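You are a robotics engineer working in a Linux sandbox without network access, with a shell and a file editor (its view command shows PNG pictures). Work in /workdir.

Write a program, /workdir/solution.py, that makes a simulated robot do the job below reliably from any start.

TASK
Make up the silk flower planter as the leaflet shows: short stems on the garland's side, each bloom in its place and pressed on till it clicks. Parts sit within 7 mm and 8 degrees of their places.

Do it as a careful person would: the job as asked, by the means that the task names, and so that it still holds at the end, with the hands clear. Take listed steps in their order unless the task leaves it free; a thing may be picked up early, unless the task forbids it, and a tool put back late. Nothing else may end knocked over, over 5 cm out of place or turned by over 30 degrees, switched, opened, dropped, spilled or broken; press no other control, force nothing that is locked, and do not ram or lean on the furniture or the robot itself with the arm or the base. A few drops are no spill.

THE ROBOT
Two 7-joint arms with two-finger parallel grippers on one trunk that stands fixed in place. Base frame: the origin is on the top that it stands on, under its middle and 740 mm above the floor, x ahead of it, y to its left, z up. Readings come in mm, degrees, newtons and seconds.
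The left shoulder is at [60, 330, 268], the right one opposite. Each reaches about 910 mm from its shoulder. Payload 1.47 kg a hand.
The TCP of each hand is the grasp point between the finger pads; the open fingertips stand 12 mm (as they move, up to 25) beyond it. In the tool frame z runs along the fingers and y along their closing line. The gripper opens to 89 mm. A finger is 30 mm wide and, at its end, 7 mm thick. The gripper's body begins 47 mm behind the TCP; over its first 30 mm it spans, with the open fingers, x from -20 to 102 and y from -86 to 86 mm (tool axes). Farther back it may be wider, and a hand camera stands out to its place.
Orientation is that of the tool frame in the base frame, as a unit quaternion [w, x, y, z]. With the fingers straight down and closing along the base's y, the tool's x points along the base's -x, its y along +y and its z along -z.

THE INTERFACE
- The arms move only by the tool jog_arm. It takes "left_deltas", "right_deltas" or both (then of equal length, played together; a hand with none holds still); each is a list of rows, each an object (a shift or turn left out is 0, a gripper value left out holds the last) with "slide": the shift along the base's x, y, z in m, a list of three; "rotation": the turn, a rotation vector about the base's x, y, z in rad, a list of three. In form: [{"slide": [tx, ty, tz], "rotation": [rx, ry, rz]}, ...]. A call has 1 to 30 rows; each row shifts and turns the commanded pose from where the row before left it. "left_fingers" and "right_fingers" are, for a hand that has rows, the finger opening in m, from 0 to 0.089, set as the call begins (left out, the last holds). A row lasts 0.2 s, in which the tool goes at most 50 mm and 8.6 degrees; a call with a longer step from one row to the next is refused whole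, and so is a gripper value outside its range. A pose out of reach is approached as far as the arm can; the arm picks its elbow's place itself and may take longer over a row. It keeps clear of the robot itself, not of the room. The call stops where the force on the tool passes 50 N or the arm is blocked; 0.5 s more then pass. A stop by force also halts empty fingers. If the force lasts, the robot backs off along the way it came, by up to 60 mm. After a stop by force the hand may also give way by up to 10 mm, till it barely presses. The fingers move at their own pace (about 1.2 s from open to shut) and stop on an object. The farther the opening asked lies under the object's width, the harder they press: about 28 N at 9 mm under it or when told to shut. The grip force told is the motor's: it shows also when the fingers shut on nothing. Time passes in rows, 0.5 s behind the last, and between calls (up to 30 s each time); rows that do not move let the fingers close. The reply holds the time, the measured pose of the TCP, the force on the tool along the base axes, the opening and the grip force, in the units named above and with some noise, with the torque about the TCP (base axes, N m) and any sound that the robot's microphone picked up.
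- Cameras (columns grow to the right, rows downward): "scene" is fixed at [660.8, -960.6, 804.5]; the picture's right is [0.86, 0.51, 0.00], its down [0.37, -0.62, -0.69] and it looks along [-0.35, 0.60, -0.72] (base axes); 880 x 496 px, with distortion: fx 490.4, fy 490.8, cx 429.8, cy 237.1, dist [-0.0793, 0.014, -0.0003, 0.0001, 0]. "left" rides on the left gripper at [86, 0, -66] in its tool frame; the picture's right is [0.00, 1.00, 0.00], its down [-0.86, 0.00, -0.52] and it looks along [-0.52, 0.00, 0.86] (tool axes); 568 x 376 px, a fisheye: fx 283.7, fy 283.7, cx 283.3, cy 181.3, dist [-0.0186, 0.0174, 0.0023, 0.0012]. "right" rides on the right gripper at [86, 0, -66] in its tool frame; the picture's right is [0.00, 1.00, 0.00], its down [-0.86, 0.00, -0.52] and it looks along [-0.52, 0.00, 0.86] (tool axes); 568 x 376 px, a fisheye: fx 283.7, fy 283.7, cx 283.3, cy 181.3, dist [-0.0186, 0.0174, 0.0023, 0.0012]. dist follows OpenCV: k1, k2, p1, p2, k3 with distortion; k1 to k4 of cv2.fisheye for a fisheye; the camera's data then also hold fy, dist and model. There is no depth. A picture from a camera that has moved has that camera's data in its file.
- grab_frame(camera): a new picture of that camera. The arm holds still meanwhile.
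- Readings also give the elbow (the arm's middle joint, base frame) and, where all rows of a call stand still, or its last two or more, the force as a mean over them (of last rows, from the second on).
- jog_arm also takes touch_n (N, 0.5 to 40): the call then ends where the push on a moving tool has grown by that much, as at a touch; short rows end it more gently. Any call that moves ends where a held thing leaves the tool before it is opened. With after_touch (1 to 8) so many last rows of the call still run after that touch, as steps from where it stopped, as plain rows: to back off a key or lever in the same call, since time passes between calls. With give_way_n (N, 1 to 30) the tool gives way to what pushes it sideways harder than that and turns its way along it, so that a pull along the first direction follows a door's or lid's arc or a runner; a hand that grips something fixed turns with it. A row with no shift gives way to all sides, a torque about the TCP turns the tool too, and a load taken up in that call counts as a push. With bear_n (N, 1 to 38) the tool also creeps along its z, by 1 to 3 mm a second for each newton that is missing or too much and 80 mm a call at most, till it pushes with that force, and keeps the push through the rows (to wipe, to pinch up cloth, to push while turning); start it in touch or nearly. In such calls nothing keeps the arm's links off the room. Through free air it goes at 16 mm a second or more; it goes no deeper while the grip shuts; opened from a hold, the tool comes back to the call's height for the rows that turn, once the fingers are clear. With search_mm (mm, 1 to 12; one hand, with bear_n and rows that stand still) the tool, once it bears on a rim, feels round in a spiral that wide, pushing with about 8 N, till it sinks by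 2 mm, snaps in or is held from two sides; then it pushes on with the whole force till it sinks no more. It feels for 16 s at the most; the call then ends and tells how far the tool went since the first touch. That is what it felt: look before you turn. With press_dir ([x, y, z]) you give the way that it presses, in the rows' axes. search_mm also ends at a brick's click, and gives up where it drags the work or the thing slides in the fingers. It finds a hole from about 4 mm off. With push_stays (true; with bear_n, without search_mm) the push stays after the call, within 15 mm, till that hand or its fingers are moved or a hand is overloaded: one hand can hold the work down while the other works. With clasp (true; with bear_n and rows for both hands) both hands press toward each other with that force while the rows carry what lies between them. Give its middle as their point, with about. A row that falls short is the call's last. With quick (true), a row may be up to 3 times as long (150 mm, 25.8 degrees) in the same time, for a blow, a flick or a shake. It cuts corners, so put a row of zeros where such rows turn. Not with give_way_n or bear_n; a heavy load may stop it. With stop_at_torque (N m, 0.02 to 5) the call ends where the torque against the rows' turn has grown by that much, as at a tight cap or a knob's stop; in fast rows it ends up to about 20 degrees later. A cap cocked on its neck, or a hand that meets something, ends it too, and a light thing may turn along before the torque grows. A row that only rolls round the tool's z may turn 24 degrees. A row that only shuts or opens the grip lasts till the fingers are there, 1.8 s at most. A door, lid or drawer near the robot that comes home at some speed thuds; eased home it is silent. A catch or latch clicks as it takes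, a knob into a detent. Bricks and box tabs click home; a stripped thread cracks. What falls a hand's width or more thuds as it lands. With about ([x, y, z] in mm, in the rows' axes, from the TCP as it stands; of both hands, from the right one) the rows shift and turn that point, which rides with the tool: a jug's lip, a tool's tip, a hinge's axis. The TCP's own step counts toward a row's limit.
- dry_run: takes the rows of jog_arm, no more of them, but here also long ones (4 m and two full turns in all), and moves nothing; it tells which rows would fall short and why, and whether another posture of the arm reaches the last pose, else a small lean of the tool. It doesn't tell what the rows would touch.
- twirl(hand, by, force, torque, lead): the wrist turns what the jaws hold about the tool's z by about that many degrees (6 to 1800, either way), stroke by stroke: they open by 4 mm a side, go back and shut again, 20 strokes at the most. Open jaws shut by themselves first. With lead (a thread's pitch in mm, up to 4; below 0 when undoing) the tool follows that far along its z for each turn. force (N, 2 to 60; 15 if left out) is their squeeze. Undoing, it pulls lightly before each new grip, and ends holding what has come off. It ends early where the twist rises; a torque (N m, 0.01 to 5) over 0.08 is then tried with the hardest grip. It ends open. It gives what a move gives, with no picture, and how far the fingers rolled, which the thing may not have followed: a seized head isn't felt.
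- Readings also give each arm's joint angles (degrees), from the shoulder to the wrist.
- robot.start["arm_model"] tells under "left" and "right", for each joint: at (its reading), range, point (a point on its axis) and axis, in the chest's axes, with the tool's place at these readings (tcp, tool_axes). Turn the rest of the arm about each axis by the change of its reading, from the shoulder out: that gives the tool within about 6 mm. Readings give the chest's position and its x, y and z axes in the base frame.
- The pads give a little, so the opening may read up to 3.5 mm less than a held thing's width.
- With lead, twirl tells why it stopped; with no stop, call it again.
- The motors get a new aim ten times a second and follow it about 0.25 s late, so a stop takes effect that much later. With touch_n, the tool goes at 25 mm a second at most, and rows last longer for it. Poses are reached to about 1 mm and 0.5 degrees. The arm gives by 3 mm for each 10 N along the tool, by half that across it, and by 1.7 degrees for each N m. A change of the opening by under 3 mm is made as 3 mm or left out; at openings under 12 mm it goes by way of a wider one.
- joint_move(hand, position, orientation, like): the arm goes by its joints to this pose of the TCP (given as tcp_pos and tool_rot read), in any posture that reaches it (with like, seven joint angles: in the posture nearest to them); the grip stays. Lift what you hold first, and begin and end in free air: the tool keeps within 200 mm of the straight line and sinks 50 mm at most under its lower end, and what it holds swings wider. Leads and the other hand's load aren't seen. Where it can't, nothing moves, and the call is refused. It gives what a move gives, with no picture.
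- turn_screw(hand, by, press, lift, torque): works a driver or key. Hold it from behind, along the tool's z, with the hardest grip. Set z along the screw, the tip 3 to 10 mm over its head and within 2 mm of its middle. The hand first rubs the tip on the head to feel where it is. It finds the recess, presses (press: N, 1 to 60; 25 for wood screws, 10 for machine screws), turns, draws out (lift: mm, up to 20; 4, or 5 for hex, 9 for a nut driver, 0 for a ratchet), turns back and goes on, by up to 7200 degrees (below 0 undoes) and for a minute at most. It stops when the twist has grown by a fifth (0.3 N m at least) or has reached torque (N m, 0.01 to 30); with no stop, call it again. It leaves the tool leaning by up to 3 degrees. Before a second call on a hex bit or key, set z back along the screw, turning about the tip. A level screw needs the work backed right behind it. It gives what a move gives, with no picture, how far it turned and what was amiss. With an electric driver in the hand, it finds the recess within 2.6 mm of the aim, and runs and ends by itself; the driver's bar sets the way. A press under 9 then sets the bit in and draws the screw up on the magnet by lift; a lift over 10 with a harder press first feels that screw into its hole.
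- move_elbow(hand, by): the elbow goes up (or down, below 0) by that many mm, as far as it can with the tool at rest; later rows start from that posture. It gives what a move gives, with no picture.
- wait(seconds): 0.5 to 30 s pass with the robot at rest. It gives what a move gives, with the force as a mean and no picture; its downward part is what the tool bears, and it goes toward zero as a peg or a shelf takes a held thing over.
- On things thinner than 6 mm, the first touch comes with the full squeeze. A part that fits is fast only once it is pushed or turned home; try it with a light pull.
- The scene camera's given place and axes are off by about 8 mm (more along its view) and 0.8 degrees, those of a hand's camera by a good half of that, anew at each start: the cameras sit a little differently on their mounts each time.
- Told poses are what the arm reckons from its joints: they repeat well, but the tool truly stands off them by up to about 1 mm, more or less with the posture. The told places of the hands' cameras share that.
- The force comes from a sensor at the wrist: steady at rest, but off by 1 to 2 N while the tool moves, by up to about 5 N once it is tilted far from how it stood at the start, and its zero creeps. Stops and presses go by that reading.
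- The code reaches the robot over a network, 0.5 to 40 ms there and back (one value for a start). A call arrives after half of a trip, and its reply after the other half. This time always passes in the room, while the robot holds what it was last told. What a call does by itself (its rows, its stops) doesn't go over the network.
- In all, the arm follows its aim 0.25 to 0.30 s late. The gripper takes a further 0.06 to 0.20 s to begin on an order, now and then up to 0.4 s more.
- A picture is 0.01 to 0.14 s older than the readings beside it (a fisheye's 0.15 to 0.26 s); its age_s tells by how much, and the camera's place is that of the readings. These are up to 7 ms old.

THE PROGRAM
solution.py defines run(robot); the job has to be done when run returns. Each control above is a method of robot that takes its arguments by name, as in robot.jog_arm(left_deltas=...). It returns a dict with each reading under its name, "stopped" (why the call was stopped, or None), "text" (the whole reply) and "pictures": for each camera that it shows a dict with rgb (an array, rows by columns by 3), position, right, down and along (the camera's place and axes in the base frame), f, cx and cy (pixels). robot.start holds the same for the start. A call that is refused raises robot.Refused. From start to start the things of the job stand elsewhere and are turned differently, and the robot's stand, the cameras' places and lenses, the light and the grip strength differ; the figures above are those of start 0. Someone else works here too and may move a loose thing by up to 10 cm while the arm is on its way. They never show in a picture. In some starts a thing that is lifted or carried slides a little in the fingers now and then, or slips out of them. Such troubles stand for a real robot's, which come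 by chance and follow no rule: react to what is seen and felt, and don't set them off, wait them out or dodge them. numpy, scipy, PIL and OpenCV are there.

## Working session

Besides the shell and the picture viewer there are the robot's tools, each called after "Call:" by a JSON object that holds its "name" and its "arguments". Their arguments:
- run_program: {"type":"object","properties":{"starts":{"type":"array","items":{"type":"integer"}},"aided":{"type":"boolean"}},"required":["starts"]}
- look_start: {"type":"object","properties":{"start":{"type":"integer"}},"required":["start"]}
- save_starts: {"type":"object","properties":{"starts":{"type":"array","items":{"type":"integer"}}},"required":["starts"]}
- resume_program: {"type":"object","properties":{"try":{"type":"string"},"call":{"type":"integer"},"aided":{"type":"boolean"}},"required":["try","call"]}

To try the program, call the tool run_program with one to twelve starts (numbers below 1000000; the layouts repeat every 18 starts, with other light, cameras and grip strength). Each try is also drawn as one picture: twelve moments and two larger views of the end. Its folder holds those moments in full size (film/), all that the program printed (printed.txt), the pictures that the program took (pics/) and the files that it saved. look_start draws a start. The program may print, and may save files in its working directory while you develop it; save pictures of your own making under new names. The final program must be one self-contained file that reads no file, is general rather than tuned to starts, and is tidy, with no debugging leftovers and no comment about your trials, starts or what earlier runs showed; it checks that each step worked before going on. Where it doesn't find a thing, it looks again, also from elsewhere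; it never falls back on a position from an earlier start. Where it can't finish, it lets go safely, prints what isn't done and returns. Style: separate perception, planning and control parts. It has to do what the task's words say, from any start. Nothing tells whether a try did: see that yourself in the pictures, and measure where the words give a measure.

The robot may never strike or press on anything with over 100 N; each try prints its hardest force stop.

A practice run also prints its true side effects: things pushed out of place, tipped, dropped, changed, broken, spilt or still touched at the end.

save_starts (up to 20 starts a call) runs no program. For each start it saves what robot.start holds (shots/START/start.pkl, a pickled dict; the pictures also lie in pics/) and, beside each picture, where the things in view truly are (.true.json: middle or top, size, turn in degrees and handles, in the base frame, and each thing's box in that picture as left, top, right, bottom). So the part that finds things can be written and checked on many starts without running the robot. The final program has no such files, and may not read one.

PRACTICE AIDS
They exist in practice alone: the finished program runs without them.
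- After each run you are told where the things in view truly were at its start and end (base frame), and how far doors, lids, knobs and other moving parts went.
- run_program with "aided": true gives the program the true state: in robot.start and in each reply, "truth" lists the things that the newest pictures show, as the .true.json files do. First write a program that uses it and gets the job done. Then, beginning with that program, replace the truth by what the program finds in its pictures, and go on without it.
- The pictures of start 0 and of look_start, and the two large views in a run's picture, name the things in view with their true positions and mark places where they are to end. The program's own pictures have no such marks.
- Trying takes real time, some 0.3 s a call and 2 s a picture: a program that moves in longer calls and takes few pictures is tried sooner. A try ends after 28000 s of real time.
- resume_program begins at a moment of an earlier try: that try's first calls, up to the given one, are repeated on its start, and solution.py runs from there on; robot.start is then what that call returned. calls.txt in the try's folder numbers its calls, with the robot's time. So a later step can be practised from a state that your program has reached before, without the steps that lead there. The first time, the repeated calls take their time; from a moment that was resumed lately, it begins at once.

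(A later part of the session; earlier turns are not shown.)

```bash
cd /workdir; cat src/a_head.py src/b_kit.py src/c_view.py src/d_fit.py
```

```text
"""Make up the silk flower planter with a two-armed robot.

Units are mm, degrees and newtons; places are in the base frame unless said otherwise.
The file has four parts: geometry, perception, planning and control.
"""
import copy
import itertools
import weakref
from collections import Counter
from dataclasses import dataclass, field, replace

import cv2
import numpy as np
from scipy import ndimage, optimize
from scipy.spatial.distance import cdist
from scipy.spatial.transform import Rotation

UP = np.array([0.0, 0.0, 1.0])
HANDS = ("left", "right")
RANDOM = np.random.default_rng(0)


class Trouble(Exception):
    """A step did not work out; the text says what was seen or felt."""


class NoWay(Trouble):
    """An arm can't get to where it should, though it has touched nothing."""


class Misfit(Trouble):
    """The load does not go to its place as it is held. Nothing hints that other things have moved."""


# ======================================================================================
# Geometry
# ======================================================================================

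def unit(v):
    v = np.asarray(v, float)
    return v / np.maximum(np.linalg.norm(v, axis=-1, keepdims=True), 1e-12)


def norm(v):
    return np.linalg.norm(v, axis=-1)


def grid(*axes):
    return np.stack(np.meshgrid(*axes, indexing="ij"), -1).astype(float)


def heading(degrees):
    """The level unit vector at this angle from the base's x."""
    a = np.radians(degrees)
    return np.stack([np.cos(a), np.sin(a), np.zeros_like(a)], -1)


def bearing(v):
    return np.degrees(np.arctan2(v[1], v[0]))


def level(v):
    return np.asarray(v, float) * [1.0, 1.0, 0.0]


def turn(axis, degrees):
    return Rotation.from_rotvec(unit(axis) * np.radians(degrees)).as_matrix()


def angle_between(a, b):
    return np.degrees(np.arccos(np.clip(np.sum(unit(a) * unit(b), -1), -1, 1)))


def turn_between(a, b):
    """The smallest turn that takes direction a to direction b."""
    return turn(np.cross(a, b), angle_between(a, b))


def axes_from(z, x):
    """Right-handed axes (as columns) with this z, and x as near to the given one as can be."""
    z = unit(z)
    x = unit(np.asarray(x, float) - z * np.dot(x, z))
    return np.column_stack([x, np.cross(z, x), z])


class Pose:
    """A rigid placement: origin p and axes R (as columns)."""

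    def __init__(self, p=(0, 0, 0), R=np.eye(3)):
        self.p, self.R = np.array(p, float), np.array(R, float)

    def __mul__(self, other):
        return Pose(self.p + self.R @ other.p, self.R @ other.R)

    def inverse(self):
        return Pose(-self.R.T @ self.p, self.R.T)

    def out(self, points):
        """From this frame to its parent."""
        return np.asarray(points, float) @ self.R.T + self.p

    def into(self, points):
        """From the parent to this frame."""
        return (np.asarray(points, float) - self.p) @ self.R

    def shifted(self, shift):
        return Pose(self.p + shift, self.R)

    def turned(self, R, about):
        return Pose(about + R @ (self.p - about), R @ self.R)

    def gap(self, other):
        """Distance and angle to another pose."""
        angle = Rotation.from_matrix(other.R @ self.R.T).magnitude()
        return norm(other.p - self.p), np.degrees(angle)

    def toward(self, other, share):
        spin = Rotation.from_matrix(other.R @ self.R.T).as_rotvec()
        return Pose(self.p + share * (other.p - self.p),
                    Rotation.from_rotvec(share * spin).as_matrix() @ self.R)

    def nudged(self, six):
        """Shifted (mm) and turned (degrees) by six small numbers in its own axes."""
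        return self * Pose(six[:3], Rotation.from_rotvec(np.radians(six[3:])).as_matrix())


def upright(p, yaw):
    return Pose(p, turn(UP, yaw))


# The kit. Boxes are length, width and height; their frame stands under their middle, x along them.
SIZES = {"planter": (270.0, 76.0, 52.0), "holder": (250.0, 56.0, 62.0), "block": (170.0, 104.0, 36.0),
         "board": (190.0, 125.0, 10.0)}
PLANTER_WALL = 8.0
PLANTER_FLOOR = 8.0
HOLES = np.array([(x, -16.0 * (-1) ** i, SIZES["holder"][2]) for i, x in enumerate(np.linspace(-105, 105, 6))])
HOLE_DEPTH = 45.0
LEAFLET = np.array([420.0, 297.0])
LEAFLET_LEAN = 27.0
STEM_LENGTH = {"long": 179.0, "short": 124.0}
STEM_FOOT = 48.0
PIN = 9.0
BLOOMS = ("red", "white", "yellow", "purple")
BLOOM_HEIGHT = 40.0
BLOOM_WIDTH = 44.0
BLOOM_WAIST = 27.0
UPRIGHT, ON_ITS_SIDE, UPSIDE_DOWN = 0, 52, 180
BLOOM_RESTS = {UPRIGHT: BLOOM_WAIST, ON_ITS_SIDE: 20.5, UPSIDE_DOWN: 13.0}  # the waist's height, by lean
SOCKET = [(0, 5.5), (9, 5.5)]
PETALS = [(9.5, 7), (12, 13), (18, 19), (25, 21.5), (33, 21), (39, 14)]

# What the leaflet shows, step by step: the part for each hole. The holder's -y is the garland's side.
STEPS = [{None: "holder"}, {1: "long", 3: "long", 5: "long"}, {0: "short", 2: "short", 4: "short"},
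         {1: "red", 3: "white", 5: "red"}, {0: "yellow", 2: "purple", 4: "yellow"}]

# Colour classes, one bit each. A pixel with none shows nothing that can be told.
TABLE, WHITE, WOOD, OLIVE, GREEN, RED, YELLOW, PURPLE = (1 << bit for bit in range(8))
PALE, BACKGROUND = WHITE | WOOD, TABLE | WHITE | WOOD
COLOURS = {"planter": PALE, "holder": OLIVE | GREEN, "block": PALE, "board": PALE, "leaflet": 255 ^ TABLE,
           "long": GREEN, "short": GREEN, "red": RED, "white": WHITE, "yellow": YELLOW, "purple": PURPLE}


class Box:
    def __init__(self, pose, low, high):
        low, high = np.array(low, float), np.array(high, float)
        self.pose, self.half = pose * Pose((low + high) / 2), (high - low) / 2
        reach = np.abs(self.pose.R) @ self.half
        self.bounds = self.pose.p - reach, self.pose.p + reach

    @classmethod
    def standing(cls, pose, size):
        return cls(pose, (-size[0] / 2, -size[1] / 2, 0), (size[0] / 2, size[1] / 2, size[2]))

    def corners(self):
        return self.pose.out(self.half * list(itertools.product((-1, 1), repeat=3)))

    def distance(self, points):
        over = np.abs(self.pose.into(points)) - self.half
        return norm(np.maximum(over, 0)) + np.minimum(over.max(-1), 0)

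    def crossed(self, eye, points):
        """Where the lines of sight to the points enter the box, as shares of their lengths; infinite if never."""
        start = self.pose.into(eye)
        run = self.pose.into(points) - start + 1e-9
        a, b = (-self.half - start) / run, (self.half - start) / run
        enter, leave = np.minimum(a, b).max(-1), np.maximum(a, b).min(-1)
        return np.where((enter < leave) & (leave > 0), enter, np.inf)


class Turned:
    """A solid of revolution, given by its radius along its axis."""

    def __init__(self, foot, axis, outline):
        self.foot, self.axis, self.outline = np.array(foot, float), unit(axis), np.array(outline, float)
        ends = self.foot + np.outer(self.outline[[0, -1], 0], self.axis)
        radius = self.outline[:, 1].max()
        self.bounds = ends.min(0) - radius, ends.max(0) + radius

    def corners(self):
        ring = heading(np.arange(0, 360, 15.0)) @ axes_from(self.axis, (0.36, 0.48, 0.8)).T
        return np.vstack([self.foot + along * self.axis + radius * ring for along, radius in self.outline])

    def distance(self, points):
        along = (points - self.foot) @ self.axis
        flat = np.stack([along, norm(points - self.foot - along[:, None] * self.axis)], -1)
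        rim = np.vstack([self.outline[0] * [1, 0], self.outline, self.outline[-1] * [1, 0]])
        start, run = rim[:-1], np.diff(rim, axis=0)
        offset = flat[:, None] - start
        share = np.clip((offset * run).sum(-1) / np.maximum((run * run).sum(-1), 1e-9), 0, 1)
        gap = norm(offset - share[..., None] * run).min(1)
        inside = flat[:, 1] < np.interp(along, *self.outline.T, left=-1, right=-1)
        return np.where(inside, -gap, gap)


class Foliage(Turned):
    """Where a stem's leaves may be. They fill little of it."""


class Balls:
    def __init__(self, spheres):
        self.centres, self.radii = spheres[:, :3], spheres[:, 3]
        self.bounds = (self.centres - self.radii[:, None]).min(0), (self.centres + self.radii[:, None]).max(0)

    def distance(self, points):
        return (cdist(points, self.centres) - self.radii).min(1)


FAR = 45.0


def clearance(solids, centres, radii):
    """The gap between each sphere and the nearest solid, FAR at the most."""
    points, reach = centres.reshape(-1, 3), np.broadcast_to(radii, centres.shape[:-1]).ravel()
    gaps = np.full(len(points), FAR)
    low, high = (points - (reach + FAR)[:, None]).T.copy(), (points + (reach + FAR)[:, None]).T.copy()
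    for solid in solids:
        near = np.flatnonzero((low[2] < solid.bounds[1][2]) & (high[2] > solid.bounds[0][2]))
        for k in (0, 1):
            near = near[(low[k, near] < solid.bounds[1][k]) & (high[k, near] > solid.bounds[0][k])]
        if len(near):
            gaps[near] = np.minimum(gaps[near], solid.distance(points[near]) - reach[near])
    return gaps.reshape(centres.shape[:-1])


def beads(*corners, spacing=0.7):
    """Spheres (x, y, z, radius) strung along a line of such spheres."""
    corners = np.array(corners, float)
    strung = [corners[:1]]
    for a, b in zip(corners, corners[1:]):
        count = int(np.ceil(norm(b[:3] - a[:3]) / (spacing * (a[3] + b[3]) / 2)))
        strung.append(np.linspace(a, b, count + 1)[1:])
    return np.vstack(strung)


def placed_spheres(spheres, pose):
    return np.column_stack([pose.out(spheres[:, :3]), spheres[:, 3]])


@dataclass(eq=False)
class Crate:
    """The planter, the holder (seated once it is in the planter), a wooden rack, or the leaflet
    (its frame is under its front edge, y to its back)."""
    kind: str
    pose: Pose
    seated: bool = False

    @property
    def middle(self):
        return self.box.pose.p

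    @property
    def lean(self):
        return angle_between(self.pose.R[:, 2], UP)

    @property
    def overturned(self):
        return self.lean > 50

    @property
    def box(self):
        if self.kind == "leaflet":
            return Box.standing(self.pose * Pose(R=turn((1, 0, 0), -LEAFLET_LEAN)), (LEAFLET[0], 2, LEAFLET[1]))
        return Box.standing(self.pose, SIZES[self.kind])

    def walls(self):
        """What can't be seen through."""
        if self.kind != "planter":
            return [self.box]
        x, y, z = np.array(SIZES["planter"]) * [0.5, 0.5, 1]
        return [Box(self.pose, low, high) for low, high in (
            ((-x, -y, 0), (x, PLANTER_WALL - y, z)), ((-x, y - PLANTER_WALL, 0), (x, y, z)),
            ((-x, -y, 0), (PLANTER_WALL - x, y, z)), ((x - PLANTER_WALL, -y, 0), (x, y, z)),
            ((-x, -y, 0), (x, y, PLANTER_FLOOR)))]

    def solids(self):
        """What can't be moved through: that takes in the board's pegs and the leaflet's stand."""
        if self.kind == "board":
            return [self.box] + [Turned(self.pose.out((x, y, 0)), UP, [(0, 6), (17, 6), (17.1, 2), (25, 2)])
                                 for x in (-62, 0, 62) for y in (-32, 32)]
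        if self.kind == "leaflet":
            return [Box(self.box.pose, -self.box.half - 4, self.box.half + [4, 150, 4])]
        return self.walls()

    def pieces(self):
        """Convex pieces to look for, each with its colours and how exactly it is known."""
        if self.seated:
            x, y, z = np.array(SIZES["holder"]) * [0.5, 0.5, 1]
            return [(Box(self.pose, (-x, -y, SIZES["planter"][2] - PLANTER_FLOOR), (x, y, z)), OLIVE, 0.8)]
        return [(self.box, COLOURS[self.kind], 0.4)]

    def probes(self):
        """Points that show its colour from all sides."""
        return self.box.pose.out(0.85 * self.box.half * grid((-1, -0.5, 0, 0.5, 1), (-1, 0, 1), (0, 1)).reshape(-1, 3))

    def spheres(self):
        length, width, height = SIZES[self.kind]
        end, side = length / 2 - 12, width / 2 - 12
        rows = [beads((-end, y, z, 16), (end, y, z, 16), spacing=1.4) for y in (-side, side) for z in (13, height - 13)]
        return placed_spheres(np.vstack(rows), self.pose)

    def placed(self, pose):
        return replace(self, pose=pose * self.pose)

    def rolled(self, degrees):
        """Turned about its long axis."""
        return self.placed(Pose().turned(turn(self.pose.R[:, 0], degrees), self.middle))

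    def frames(self):
        """Its frame, and the others in which it looks the same."""
        return [self.pose * upright((0, 0, 0), yaw) for yaw in (0, 180)]

    def motion_to(self, other):
        return min(other.frames(), key=lambda frame: frame.gap(self.pose)[1]) * self.pose.inverse()


@dataclass(eq=False)
class Part:
    """A stem or a bloom: where its lower end is and which way it points from there."""
    kind: str
    foot: np.ndarray
    axis: np.ndarray

    @property
    def is_stem(self):
        return self.kind in STEM_LENGTH

    @property
    def length(self):
        return STEM_LENGTH.get(self.kind, BLOOM_HEIGHT)

    @property
    def tip(self):
        return self.at(self.length)

    @property
    def middle(self):
        return self.at(self.length / 2 if self.is_stem else BLOOM_WAIST)

    @property
    def lean(self):
        return angle_between(self.axis, UP)

    @property
    def overturned(self):
        return not self.is_stem and self.lean > 110

    def at(self, along):
        return self.foot + np.multiply.outer(along, self.axis)

    def _turned(self, outline):
        return Turned(self.foot, self.axis, outline)

    def leaves(self):
        return Foliage(self.foot, self.axis, [(self.length - 70, 3), (self.length - 42, 22), (self.length - 39, 22)])

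    def solids(self):
        if not self.is_stem:
            return [self._turned(SOCKET + PETALS)]
        end = self.length
        return [self._turned([(0, 4), (STEM_FOOT, 4), (STEM_FOOT + 1, 3), (end - 15, 3), (end - 12, 5), (end - PIN, 5),
                              (end - PIN + 0.1, 2), (end, 2)]), self.leaves()]

    def pieces(self):
        """Convex pieces to look for, each with its colours and how exactly it is known."""
        if not self.is_stem:
            return [(self._turned(PETALS), COLOURS[self.kind], 1.2), (self._turned(SOCKET), GREEN | OLIVE, 0.4)]
        end = self.length
        outlines = [[(0, 1.5), (2, 3), (5, 4), (STEM_FOOT, 4)], [(STEM_FOOT, 3), (end - 68, 3)],
                    [(end - 45, 3), (end - 14, 3)], [(end - 14, 3), (end - 11, 5), (end - PIN, 5)],
                    [(end - PIN, 2), (end - 2, 2), (end, 0.8)]]
        return [(self._turned(outline), GREEN, 0.25) for outline in outlines]

    def probes(self):
        """Points that show its colour from all sides."""
        if self.is_stem:
            return self.at(np.linspace(8, self.length - 12, 14))
        return self.middle + 7 * grid(*[(-1, 1)] * 3).reshape(-1, 3)

    def spheres(self):
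        if self.is_stem:
            return np.vstack([beads((*self.at(4.0), 4), (*self.at(self.length - 4), 4), spacing=2),
< truncated lines 402-643 >
...r number, corners in enumerate(pieces):
        flat = flattened(corners)
        ring = cv2.convexHull(flat.astype(np.float32), returnPoints=False)[:, 0]
        ring = np.append(ring, ring[0])
        travelled = np.concatenate([[0], np.cumsum(norm(np.diff(flat[ring], axis=0)) + 1e-6)])
        at = np.interp(np.arange(spacing / 2, travelled[-1], spacing), travelled, np.arange(len(ring)))
        a, b = corners[ring[at.astype(int)]], corners[ring[at.astype(int) + 1]]
        rows.append(np.column_stack([a + (at % 1)[:, None] * (b - a), b - a, np.full(len(at), number)]))
        rims.append(flat[ring])
    rows = np.vstack(rows)
    points, numbers = rows[:, :3], rows[:, 6].astype(int)
    normals = unit(np.cross(rows[:, 3:6], points - eye))
    beside, outer = flattened(points + 1.5 * normals), np.ones(len(points), bool)
    for rim in rims:
        run, offset = np.diff(rim, axis=0), beside[:, None] - rim[:-1]
        outer &= np.any(run[:, 0] * offset[..., 1] < run[:, 1] * offset[..., 0], 1)
    return points[outer], normals[outer], numbers[outer]


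def edges(view, points, normals, colours, reach):
    """How far out along the normals the colours end (nan where they don't), and the size of a pixel there."""
    pixel = norm(points - view.pose.p) / view.focal[0]
    half = int(min(2 * reach / pixel.min(), 60)) + 7
    offsets = np.arange(-half, half + 1) * pixel[:, None] / 2
    pixels = view.pixels(points[:, None] + offsets[..., None] * normals[:, None])
    classes = view.read(view.classes, pixels)
    inside = classes & colours[:, None] > 0
    outside = (classes > 0) & ~inside
    k = np.arange(3, 2 * half - 4)
    ends = inside[:, k] & inside[:, k - 2] & ~inside[:, k + 1] & outside[:, k + 2] & outside[:, k + 4]
    at = k[np.argmin(np.where(ends, np.abs(k - half), np.inf), 1)]
    rows = np.arange(len(points))[:, None]
    profile = view.colours(pixels[rows, at[:, None] + np.arange(-3, 5)])
    contrast = profile[:, :1] - profile[:, -1:]
    share = ((profile - profile[:, -1:]) * contrast).sum(-1) / ((contrast ** 2).sum(-1) + 1e-6)
    found = offsets[rows[:, 0], at] + (np.clip(share, 0, 1).sum(1) - 3.5) * pixel / 2
    return np.where(ends.any(1), found, np.nan), pixel


def outline_offsets(thing, views, walls, reach):
    """Rows of point, normal, offset of the edge found there, and its uncertainty, over all outlines in view."""
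    solids, colours, exactness = zip(*thing.pieces())
    pieces, colours, exactness = [solid.corners() for solid in solids], np.array(colours), np.array(exactness)
    probes = np.vstack([corners[::max(len(corners) // 8, 1)] for corners in pieces] + [thing.middle])
    rows = [np.zeros((0, 8))]
    for view in views:
        if norm(thing.middle - view.pose.p) > RANGE or not view.read(view.classes, view.pixels(probes)).any():
            continue
        spacing = 8.0 if isinstance(thing, Crate) else min(norm(thing.middle - view.pose.p) / 75, 2.5)
        points, normals, numbers = silhouette(view.pose.p, pieces, spacing)
        clear = ~view.behind(points, walls)
        for out in (-1.5, 2.5):
            clear &= view.read(view.classes, view.pixels(points + out * normals)) > 0
        if clear.any():
            points, normals, numbers = points[clear], normals[clear], numbers[clear]
            offsets, pixel = edges(view, points, normals, colours[numbers], reach)
            rows.append(np.column_stack([points, normals, offsets, np.hypot(exactness[numbers], 0.5 * pixel)]))
    return np.vstack(rows)


ON_TABLE = (20, 20, 1e-3, 1e-3, 1e-3, 10)
ANYHOW = (10, 10, 10, 15, 15, 15)


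def effects(rows, pose):
    """How far the outline's points move out for each mm and degree that it is moved along and about the pose's axes."""
    points, normals = rows[:, :3], rows[:, 3:6]
    return np.column_stack([normals @ pose.R, np.radians(np.cross(points - pose.p, normals) @ pose.R)])


def robust_step(J, offsets, sigma, reach, doubt, moved):
    """The step that explains most of the offsets, for unknowns that have already been moved within their doubt."""
    prior, step = np.diag(1.0 / np.square(doubt)), np.zeros(len(doubt))
    for tolerance in (reach / 2, reach / 3, reach / 5, reach / 8):
        weights = 0.2 / sigma ** 2 / (1 + ((offsets - J @ step) / np.maximum(1.5 * sigma, tolerance)) ** 2)
        step = np.linalg.solve(J.T * weights @ J + prior, J.T @ (weights * offsets) - prior @ moved)
    return step


def fit(thing, views, walls=(), doubt=ANYHOW, pivot=None, reaches=(8, 5, 3, 2)):
    """The thing moved till its outlines meet the edges in the pictures, and the share of them that then do.

    Its place is in doubt by so many mm and degrees along and about the pivot's axes. Blur may make it look
    thicker or thinner all round, which is fitted along with them."""
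    pivot = pivot or Pose(thing.middle)
    moved, share = np.zeros(7), 0.0
    for reach in reaches:
        now = pivot.nudged(moved[:6])
        rows = outline_offsets(thing.placed(now * pivot.inverse()), views, walls, reach)
        found = rows[np.isfinite(rows[:, 6])]
        if len(found) < 12:
            return thing, 0.0
        J = np.column_stack([effects(found, now), np.ones(len(found))])
        offsets, sigma = found[:, 6] - moved[6], found[:, 7]
        step = robust_step(J, offsets, sigma, reach, [*doubt, 0.3], moved)
        moved += step
        left = offsets - J @ step + moved[6] - np.clip(moved[6], -0.5, 0.5)
        share = (np.abs(left) < 2.5 * sigma).sum() / (len(rows) + 10)
    return thing.placed(pivot.nudged(moved[:6]) * pivot.inverse()), share


def fit_camera(views, things):
    """Correct the views' camera by the outlines of things whose places are known. Returns how many points tell."""
    camera, found = views[0].camera, []
    doubt = np.concatenate([camera.DOUBT] + [(0.8, 0.8, 0.8, 0.5, 0.5, 0.5)] * len(things))
    for reach in (12, 7, 4, 2.5):
        blocks, found = [], []
        for (number, thing), view in itertools.product(enumerate(things, 1), views):
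            walls = [wall for crate in things if isinstance(crate, Crate) and crate is not thing
                     for wall in crate.walls()]
            rows = outline_offsets(thing, [view], walls, reach)
            found.append(rows[np.isfinite(rows[:, 6])])
            blocks.append(np.zeros((len(found[-1]), len(doubt))))
            blocks[-1][:, :6] = -effects(found[-1], view.pose)
            blocks[-1][:, 6 * number:6 * number + 6] = effects(found[-1], Pose(thing.middle))
        found, moved = np.vstack(found), np.pad(camera.correction, (0, len(doubt) - 6))
        step = robust_step(np.vstack(blocks), found[:, 6], found[:, 7], reach, doubt, moved)
        camera.correct(camera.correction + step[:6])
    return len(found)


def rectangle_matches(evidence, step, inside, outside, yaws):
    """The best places (score, cell, yaw) for a rectangle on evidence of 1 with its rim on evidence of -1."""
    radius = int(np.abs(outside).max() * 1.25 / step) + 2
    offsets = grid(*[np.arange(-radius, radius + 1) * step] * 2, [0])[:, :, 0]
    scores = []
    for yaw in yaws:
        x, y, _ = np.moveaxis(offsets @ turn(UP, yaw), -1, 0)
        within, rim = ((x > x0) & (x < x1) & (y > y0) & (y < y1) for x0, x1, y0, y1 in (inside, outside))
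        kernel = within / within.sum() - (rim & ~within) / (rim & ~within).sum()
        scores.append(cv2.filter2D(evidence, -1, kernel / 2, borderType=cv2.BORDER_CONSTANT))
    best = np.max(scores, 0)
    peaks = np.argwhere((best == ndimage.maximum_filter(best, 17)) & (best > 0.4))
    matches = [(best[i, j], (i, j), yaws[np.argmax([score[i, j] for score in scores])]) for i, j in peaks]
    return sorted(matches, reverse=True)[:3]


def find_crate(kind, views, table, walls=(), floor=0.0, least=0.95):
    """A crate, by its outline in the views laid together at the height of its top; None if it isn't seen."""
    if kind == "leaflet":
        height, x, yaws = 0.0, LEAFLET[0] / 2, range(-90, 90, 3)
        inside, outside = (-x, x, 0, 60), (-x - 25, x + 25, -25, 60)
    else:
        height, x, y, yaws = floor + SIZES[kind][2], SIZES[kind][0] / 2, SIZES[kind][1] / 2, range(0, 180, 3)
        inside, outside = (-x, x, -y, y), (-x - 14, x + 14, -y - 14, y + 14)
    cells = table.points(5.0, [height])[:, :, 0]
    yes, no = votes(shown(views, cells, walls), {"planter": WHITE, "holder": OLIVE}.get(kind, COLOURS[kind]),
                    TABLE if kind == "planter" else BACKGROUND)
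    found = []
    for score, cell, yaw in rectangle_matches((yes - 3 * no) / np.maximum(yes + 3 * no, 1), 5.0, inside, outside, yaws):
        crate = Crate(kind, Pose(level(cells[cell]) + floor * UP, table.frame.R @ turn(UP, yaw)), floor > 0)
        crate, share = fit(crate, views, walls, ON_TABLE, reaches=(12, 6, 3))
        found.append((score + share, crate))
    worth, crate = max(found, key=lambda pair: pair[0], default=(0, None))
    return crate if worth > least else None


def find_holes(view, holder, reach):
    """The holder's empty holes that show in the view: their numbers and pixels."""
    numbers, pixels = [], []
    offsets = grid(*[np.arange(-reach - 9, reach + 9.1, 0.5)] * 2, [0])[:, :, 0] @ holder.pose.R.T
    for number, hole in enumerate(holder.pose.out(HOLES)):
        sight = view.pose.p - hole
        if norm(sight) > 520 or angle_between(sight, holder.pose.R[:, 2]) > 66:
            continue
        patch = view.pixels(hole + offsets)
        light, classes = view.colours(patch)[..., 1], view.read(view.classes, patch)
        if (classes == OLIVE).mean() < 0.3:
            continue
        top = ndimage.grey_closing(ndimage.gaussian_filter(light, 1.5), 35) + 1
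        blobs, count = ndimage.label(light < 0.55 * top)
        spots = []
        for label in range(1, count + 1):
            blob = blobs == label
            if not 30 < blob.sum() / 4 < 95:
                continue
            reach_out = ndimage.distance_transform_edt(~blob) / 2
            rim = (reach_out > 2.5) & (reach_out < 4)
            darkness = np.clip(0.85 - light / top, 0, 0.55) * (reach_out < 2)
            centre = np.tensordot(darkness, offsets, 2) / darkness.sum()
            is_round = norm(offsets[blob] - centre).max() < 6.5
            if is_round and (classes[rim] == OLIVE).mean() > 0.75 and norm(centre) < reach:
                spots.append(centre)
        if spots:
            numbers.append(number)
            pixels.append(view.pixels(hole + min(spots, key=norm)))
    return numbers, np.array(pixels)


def fit_holes(holder, views, cameras=(), reach=6.0, doubt=ON_TABLE):
    """The holder placed by its holes, and how many were seen. The cameras named are corrected along with it."""
    sightings = [(view, *find_holes(view, holder, reach)) for view in views]
    sightings = [sighting for sighting in sightings if sighting[1]]
    count = sum(len(numbers) for _, numbers, _ in sightings)
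    if not count:
        return holder, count
    top = Pose(SIZES["holder"][2] * UP)
    scale = np.concatenate([doubt] + [camera.DOUBT for camera in cameras])

    def pose_for(six):
        return (holder.pose * top).nudged(six) * top.inverse()

    def misses(x):
        corrections = dict(zip(cameras, (x * scale)[6:].reshape(-1, 6)))
        rows = [x]
        for view, numbers, pixels in sightings:
            eye = view.told.nudged(corrections.get(view.camera, view.camera.correction))
            holes = pose_for((x * scale)[:6]).out(HOLES[numbers])
            sigma = 0.15 + 0.25 * view.focal[0] / norm(holes - eye.p)
            rows.append(((view.pixels(holes, eye) - pixels) / sigma[:, None]).ravel())
        return np.concatenate(rows)

    start = np.concatenate([np.zeros(6)] + [camera.correction for camera in cameras]) / scale
    found = optimize.least_squares(misses, start, loss="soft_l1", f_scale=2.0).x * scale
    for camera, correction in zip(cameras, found[6:].reshape(-1, 6)):
        camera.correct(correction)
    return replace(holder, pose=pose_for(found[:6])), count


def fit_rim(planter, views):
    """The planter placed by the bright top of its walls."""
    x, y, z = np.array(SIZES["planter"]) * [0.5, 0.5, 1] - [PLANTER_WALL / 2, PLANTER_WALL / 2, 0]
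    marks = [(side * np.array([a, b, 0]) + z * UP, side * np.array(out)) for side in (-1, 1) for a, b, out in
             [(a, y, (0, 1, 0)) for a in np.linspace(8 - x, x - 8, 40)]
             + [(x, b, (1, 0, 0)) for b in np.linspace(8 - y, y - 8, 16)]]
    points, normals = np.array(marks, float).transpose(1, 0, 2)
    step, half = 0.25, int(PLANTER_WALL / 2 / 0.25)
    offsets = np.arange(-16, 16.1, step)
    response = np.zeros((len(points), len(offsets)))
    for view in views:
        pixels = view.pixels(planter.pose.out(points[:, None] + offsets[:, None] * normals[:, None]))
        slope = ndimage.gaussian_filter1d(np.log(view.colours(pixels)[..., 0] + 6), 3, order=1)
        slope *= ndimage.minimum_filter1d(view.read(view.classes, pixels), 13) > 0
        response += np.roll(np.maximum(slope, 0), half, 1) + np.roll(np.maximum(-slope, 0), -half, 1)
    effect = np.column_stack([normals[:, :2], np.radians(np.cross(points, normals)[:, 2])])
    best = np.zeros(3)
    for spread in (1.0, 0.15):
        moves = best + spread * grid(*[np.linspace(-reach, reach, 17) for reach in (5, 5, 2)]).reshape(-1, 3)
        cells = np.rint((moves @ effect.T - offsets[0]) / step).astype(int)
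        best = moves[np.argmax(response[np.arange(len(points)), cells].sum(1) - 1e-3 * norm(moves) ** 2)]
    return Crate("planter", planter.pose * upright((*best[:2], 0), best[2]))


def garland_side(planter, views, walls):
    """The views' votes for the garland being on the planter's +y wall, less those for its -y wall.

    Blue paint on a wall is one vote for it; a wall that shows plain from in front is half a vote for the other."""
    total = 0.0
    for side, view in itertools.product((-1, 1), views):
        face = grid(np.arange(-90, 90), [side * (SIZES["planter"][1] / 2 + 0.3)], np.arange(12, 46))
        points = planter.pose.out(face.reshape(-1, 3))
        pixels, sight = view.pixels(points), view.pose.p - points.mean(0)
        clear = (view.read(view.classes, pixels) & (TABLE | PALE | PURPLE) > 0) & ~view.behind(points, walls)
        slant = angle_between(sight, side * planter.pose.R[:, 1])
        if clear.mean() > 0.5 and norm(sight) < 420 and slant < 76:
            blue = view.read(view.tint[..., 1], pixels)[clear]
            painted = (blue > np.median(blue) + 0.2).mean() > 0.04
            total += side * (1.0 if painted else -0.5 * (slant < 55))
    return total


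def presence(thing, views, walls):
    """From -1 where the views show a thing not to be there to 1 where they show its colour; 0 if they don't tell."""
    against = TABLE if isinstance(thing, Crate) else BACKGROUND
    yes, no = votes(shown(views, thing.probes(), walls, grow=2), COLOURS[thing.kind], against)
    return (yes.sum() - no.sum()) / (yes.sum() + no.sum() + 6)
```

```bash
cd /workdir; sed -n 268,290p src/b_kit.py; cat src/c_view.py; sed -n 1,35p src/d_fit.py
```

```text
    def spheres(self):
        if self.is_stem:
            return np.vstack([beads((*self.at(4.0), 4), (*self.at(self.length - 4), 4), spacing=2),
                              [(*self.at(self.length - 48), 20)]])
        return np.array([(*self.at(5.5), 5.5), (*self.at(BLOOM_WAIST), 22)])

    def placed(self, pose):
        return Part(self.kind, pose.out(self.foot), pose.R @ self.axis)

    def frames(self):
        """Frames at its foot, with z along it, all round. The first has a level x."""
        first = Pose(self.foot, axes_from(self.axis, np.cross(UP, self.axis) + [0, 1e-6, 0]))
        return [first * upright((0, 0, 0), roll) for roll in np.arange(0, 360, 7.5)]

    def motion_to(self, other):
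        return Pose(other.foot, turn_between(self.axis, other.axis)) * Pose(-self.foot)


# ======================================================================================
# Perception
# ======================================================================================

class Camera:
    """What is learnt about a camera: its place on the tool, how it sits off that, and how the table looks to it."""
    DOUBT = np.array([4, 4, 8, 0.5, 0.5, 0.5])

    def __init__(self):
        self.mount = None
        self.correction = np.zeros(6)
        self.table_tints = []
        self.views = weakref.WeakSet()

    @property
    def plausible(self):
        return np.all(np.abs(self.correction) < 3.5 * self.DOUBT)

    def correct(self, correction):
        self.correction = correction
        for view in self.views:
            view.renew()


def tints(rgb):
    """Lightness, blueness and greenness on a logarithmic scale."""
    r, g, b = np.moveaxis(np.log(rgb + 6), -1, 0)
    return np.stack([g, b - r, g - (r + b) / 2], -1)


def table_tint(tint):
    """The tint of the table: the commonest one among the bluest pixels."""
    lit = tint[tint[:, 0] > np.percentile(tint[:, 0], 90) - 1.0]
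    usual = np.median(lit[lit[:, 1] > np.percentile(lit[:, 1], 92) - 0.1], 0)
    for _ in range(3):
        usual = np.median(lit[np.abs(lit[:, 1] - usual[1]) < 0.09], 0)
    return usual


def colour_classes(tint, near_robot):
    """The class of each pixel, from its tint less the table's."""
    light, blue, green = np.moveaxis(tint, -1, 0)
    rules = [((green > 0.15) & (green > -0.85 * blue), GREEN), ((green > 0.15) & (green > -0.42 * blue), OLIVE),
             ((green < -0.18) & (blue < green), RED), (green < -0.18, PURPLE),
             ((blue < -0.75) & (green > 0.33 + 0.17 * np.maximum(blue, -1.3)), YELLOW),
             (light < np.where(near_robot, -1.1, -1.8), 0),
             (blue < -0.57 + 0.35 * np.clip(light, -0.3, 0.35), WOOD), (blue < -0.15, WHITE)]
    return np.select(*zip(*rules), TABLE).astype(np.uint8)


def with_stems(classes, ground_classes, contrast):
    """Stems blur into their ground: thin lines count as green if they are olive, or darker and greener than it."""
    broad = cv2.morphologyEx((classes == OLIVE).astype(np.uint8), cv2.MORPH_OPEN, np.ones((7, 7)))
    olive = (classes == OLIVE) & (cv2.dilate(broad, np.ones((3, 3))) == 0)
    dark = (contrast[..., 0] < -0.25) & (contrast[..., 2] > 0.06) & (ground_classes & BACKGROUND > 0)
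    return np.where(olive | dark & (classes & (BACKGROUND | YELLOW) > 0), GREEN, classes).astype(np.uint8)


class View:
    """One picture with its camera and the spheres that stand for the robot and its load, which are blanked out.

    A hand's picture also has the pose of its tool and the spheres of its gripper."""

    def __init__(self, picture, camera, robot_spheres, tool=None, gripper=None):
        self.rgb = np.asarray(picture["rgb"], np.float32)
        self.size = np.array(self.rgb.shape[1::-1])
        self.focal = np.array([picture["f"], picture.get("fy", picture["f"])])
        self.centre = np.array([picture["cx"], picture["cy"]])
        self.lens = np.array([*picture.get("dist", ()), 0, 0, 0, 0, 0], float)
        self.fisheye = picture.get("model") == "fisheye"
        axes = np.column_stack([picture["right"], picture["down"], picture["along"]])
        self.told = Pose(picture["position"], Rotation.from_matrix(axes).as_matrix())
        if tool is not None:
            camera.mount = tool.into(self.told.p) if camera.mount is None else camera.mount
            self.told = Pose(tool.out(camera.mount), self.told.R)
        self.camera, self.robot_spheres, self.tool, self.gripper = camera, robot_spheres, tool, gripper
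        smooth = cv2.GaussianBlur(self.rgb, (0, 0), 0.7)
        self.tint, self.ground_tint = tints(smooth), tints(cv2.morphologyEx(smooth, cv2.MORPH_CLOSE, np.ones((9, 9))))
        camera.views.add(self)
        self.renew()

    def renew(self):
        """Take in what is now known about the camera."""
        self.pose = self.told.nudged(self.camera.correction)
        self.hidden = self.covered(self.robot_spheres) | (self.rgb.max(-1) < 3)
        if len(self.camera.table_tints) < 7:
            self.camera.table_tints.append(table_tint(self.tint[~self.hidden][::9]))
        usual = np.percentile(self.camera.table_tints, 60, axis=0)
        near_robot = cv2.dilate(self.hidden.astype(np.uint8), np.ones((41, 41))) > 0
        classes = [colour_classes(tint - usual.astype(np.float32), near_robot)
                   for tint in (self.tint, self.ground_tint)]
        self.classes = with_stems(*classes, self.tint - self.ground_tint) * ~self.hidden

    def bare(self):
        """The same picture for what is at the fingers, where nothing but the gripper can be in the way."""
        view = copy.copy(self)
        view.robot_spheres = self.gripper
        view.renew()
        return view

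    def _bent(self, angle):
        """The distance from the picture's middle, in focal lengths, of rays at this angle to the camera's axis."""
        k = self.lens
        if self.fisheye:
            return angle * np.polyval([k[3], k[2], k[1], k[0], 1], np.minimum(angle, 1.4) ** 2)
        slope = np.tan(np.minimum(angle, 1.3))
        return slope * np.polyval([k[4], k[1], k[0], 1], np.minimum(slope, 1.5) ** 2)

    def pixels(self, points, pose=None):
        local = (pose or self.pose).into(points)
        aside = np.maximum(np.hypot(local[..., 0], local[..., 1]), 1e-9)
        scale = self._bent(np.arctan2(aside, local[..., 2])) / aside
        return local[..., :2] * scale[..., None] * self.focal + self.centre

    def on_level(self, pixels, height, pose=None):
        """Where the rays of these pixels meet a level plane."""
        pose = pose or self.pose
        flat = (np.asarray(pixels, float) - self.centre) / self.focal
        angles = np.linspace(0, 1.3, 400)
        angle = np.interp(norm(flat), self._bent(angles), angles)[..., None]
        rays = np.concatenate([unit(flat) * np.sin(angle), np.cos(angle)], -1) @ pose.R.T
        return pose.p + rays * ((height - pose.p[2]) / np.minimum(rays[..., 2], -1e-3))[..., None]

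    def read(self, image, pixels):
        """The nearest values of an image as large as the picture; 0 outside."""
        x, y = np.rint(pixels[..., 0]).astype(int), np.rint(pixels[..., 1]).astype(int)
        inside = (x >= 0) & (y >= 0) & (x < self.size[0]) & (y < self.size[1])
        return image[y * inside, x * inside] * inside

    def colours(self, pixels):
        """Colours between the pixels, for a table of places."""
        return cv2.remap(self.rgb, pixels.astype(np.float32), None, cv2.INTER_LINEAR)

    def covered(self, spheres):
        """The pixels that these spheres hide."""
        offsets, radii = spheres[:, :3] - self.pose.p, spheres[:, 3]
        distances = norm(offsets)
        ahead = (distances > radii + 12) & (offsets @ self.pose.R[:, 2] > 0.1 * distances)
        offsets, radii = offsets[ahead], radii[ahead] / np.sqrt(1 - (radii / distances)[ahead] ** 2)
        across = unit(np.cross(offsets, self.pose.R[:, 0]))
        sides = np.stack([across, np.cross(unit(offsets), across)], 1) * radii[:, None, None]
        rims = self.pixels(self.pose.p + offsets[:, None] + heading(np.arange(0, 360, 30.0))[:, :2] @ sides)
        mask = np.zeros(self.rgb.shape[:2], np.uint8)
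        for rim in np.rint(np.clip(rims, -3000, 3000)).astype(np.int32):
            cv2.fillConvexPoly(mask, rim, 1)
        return mask > 0

    def behind(self, points, walls):
        """Which points lie behind one of the boxes."""
        reach = 1 - 1.5 / norm(points - self.pose.p)
        return np.any([wall.crossed(self.pose.p, points) < reach for wall in walls] + [reach > 1], 0)


@dataclass
class Table:
    """The frame has its x along the wall and its y toward it. The top spans low to high; the wall is at high y."""
    frame: Pose
    low: np.ndarray
    high: np.ndarray

    def holds(self, points, margin=0.0):
        local = self.frame.into(points)[..., :2]
        return np.all((local > self.low + margin) & (local < self.high - margin), -1)

    def wall(self, doubt=45.0):
        return Box(self.frame, (-2000, self.high[1] - doubt, -300), (2000, 2000, 1500))

    def points(self, step, heights=(0.0,)):
        return self.frame.out(grid(*(np.arange(low, high, step) for low, high in zip(self.low, self.high)), heights))


def find_table(view):
    """The table's top, from the straight edges of its colour. The wall stands at the nearer edge ahead."""
    blue = cv2.morphologyEx((view.classes == TABLE).astype(np.uint8), cv2.MORPH_OPEN, np.ones((7, 7)))
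    patches = [c[:, 0] for c in cv2.findContours(blue, cv2.RETR_EXTERNAL, cv2.CHAIN_APPROX_NONE)[0]
               if cv2.contourArea(c) > 1500]
    if not patches:
        raise Trouble("the table is not in the picture")
    pixels = np.vstack(patches)
    points = view.on_level(pixels, 0.0)
    true_edge = np.all((pixels > 3) & (pixels < view.size - 4), 1)
    yaws = np.arange(0, 360, 0.5)
    reach = points @ heading(yaws).T
    extent = np.percentile(reach, 98, axis=0)
    support = (np.abs(reach[true_edge] - extent) < 10).sum(0)
    sides = np.argmax(support.reshape(4, -1).sum(0)) + np.arange(4) * len(yaws) // 4
    wall = min((k for k in sides if heading(yaws[k])[0] > 0.3), key=lambda k: extent[k])
    frame = upright((0, 0, 0), yaws[wall] - 90)
    low, high = np.percentile(frame.into(points)[:, :2], [1, 99], axis=0)
    return Table(frame, low, np.array([high[0], extent[wall]]))


RANGE = 640.0


def shown(views, points, walls=(), grow=0):
    """The colour classes that each view shows at the points, and within so many pixels of them."""
    table = np.zeros((len(views), *points.shape[:-1]), np.uint8)
    for row, view in zip(table, views):
        classes = view.classes
        for axis in (0, 1):
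            classes = np.bitwise_or.reduce([np.roll(classes, by, axis) for by in range(-grow, grow + 1)])
        row[...] = view.read(classes * (view.classes > 0), view.pixels(points)) * (norm(points - view.pose.p) < RANGE)
        if walls:
            row[row > 0] *= ~view.behind(points[row > 0], walls)
    return table


def votes(classes, colours, against=BACKGROUND):
    """For each point, how many views show one of the colours there and how many show that it isn't."""
    return (classes & colours > 0).sum(0), ((classes & colours == 0) & (classes & against > 0)).sum(0)


def silhouette(eye, pieces, spacing):
    """Points along the joint outline of convex pieces (each given by its corners) as seen from the eye,
    the ways that lead out of it there, and the number of each point's piece."""
    middle = np.vstack(pieces).mean(0)
    frame = Pose(eye, axes_from(middle - eye, (0.48, 0.6, 0.64)))
    if min(frame.into(corners)[:, 2].min() for corners in pieces) < 10:
        return np.zeros((0, 3)), np.zeros((0, 3)), np.zeros(0, int)

    def flattened(points):
        local = frame.into(points)
        return local[:, :2] / local[:, 2:] * norm(middle - eye)

    rows, rims = [], []
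    for number, corners in enumerate(pieces):
```

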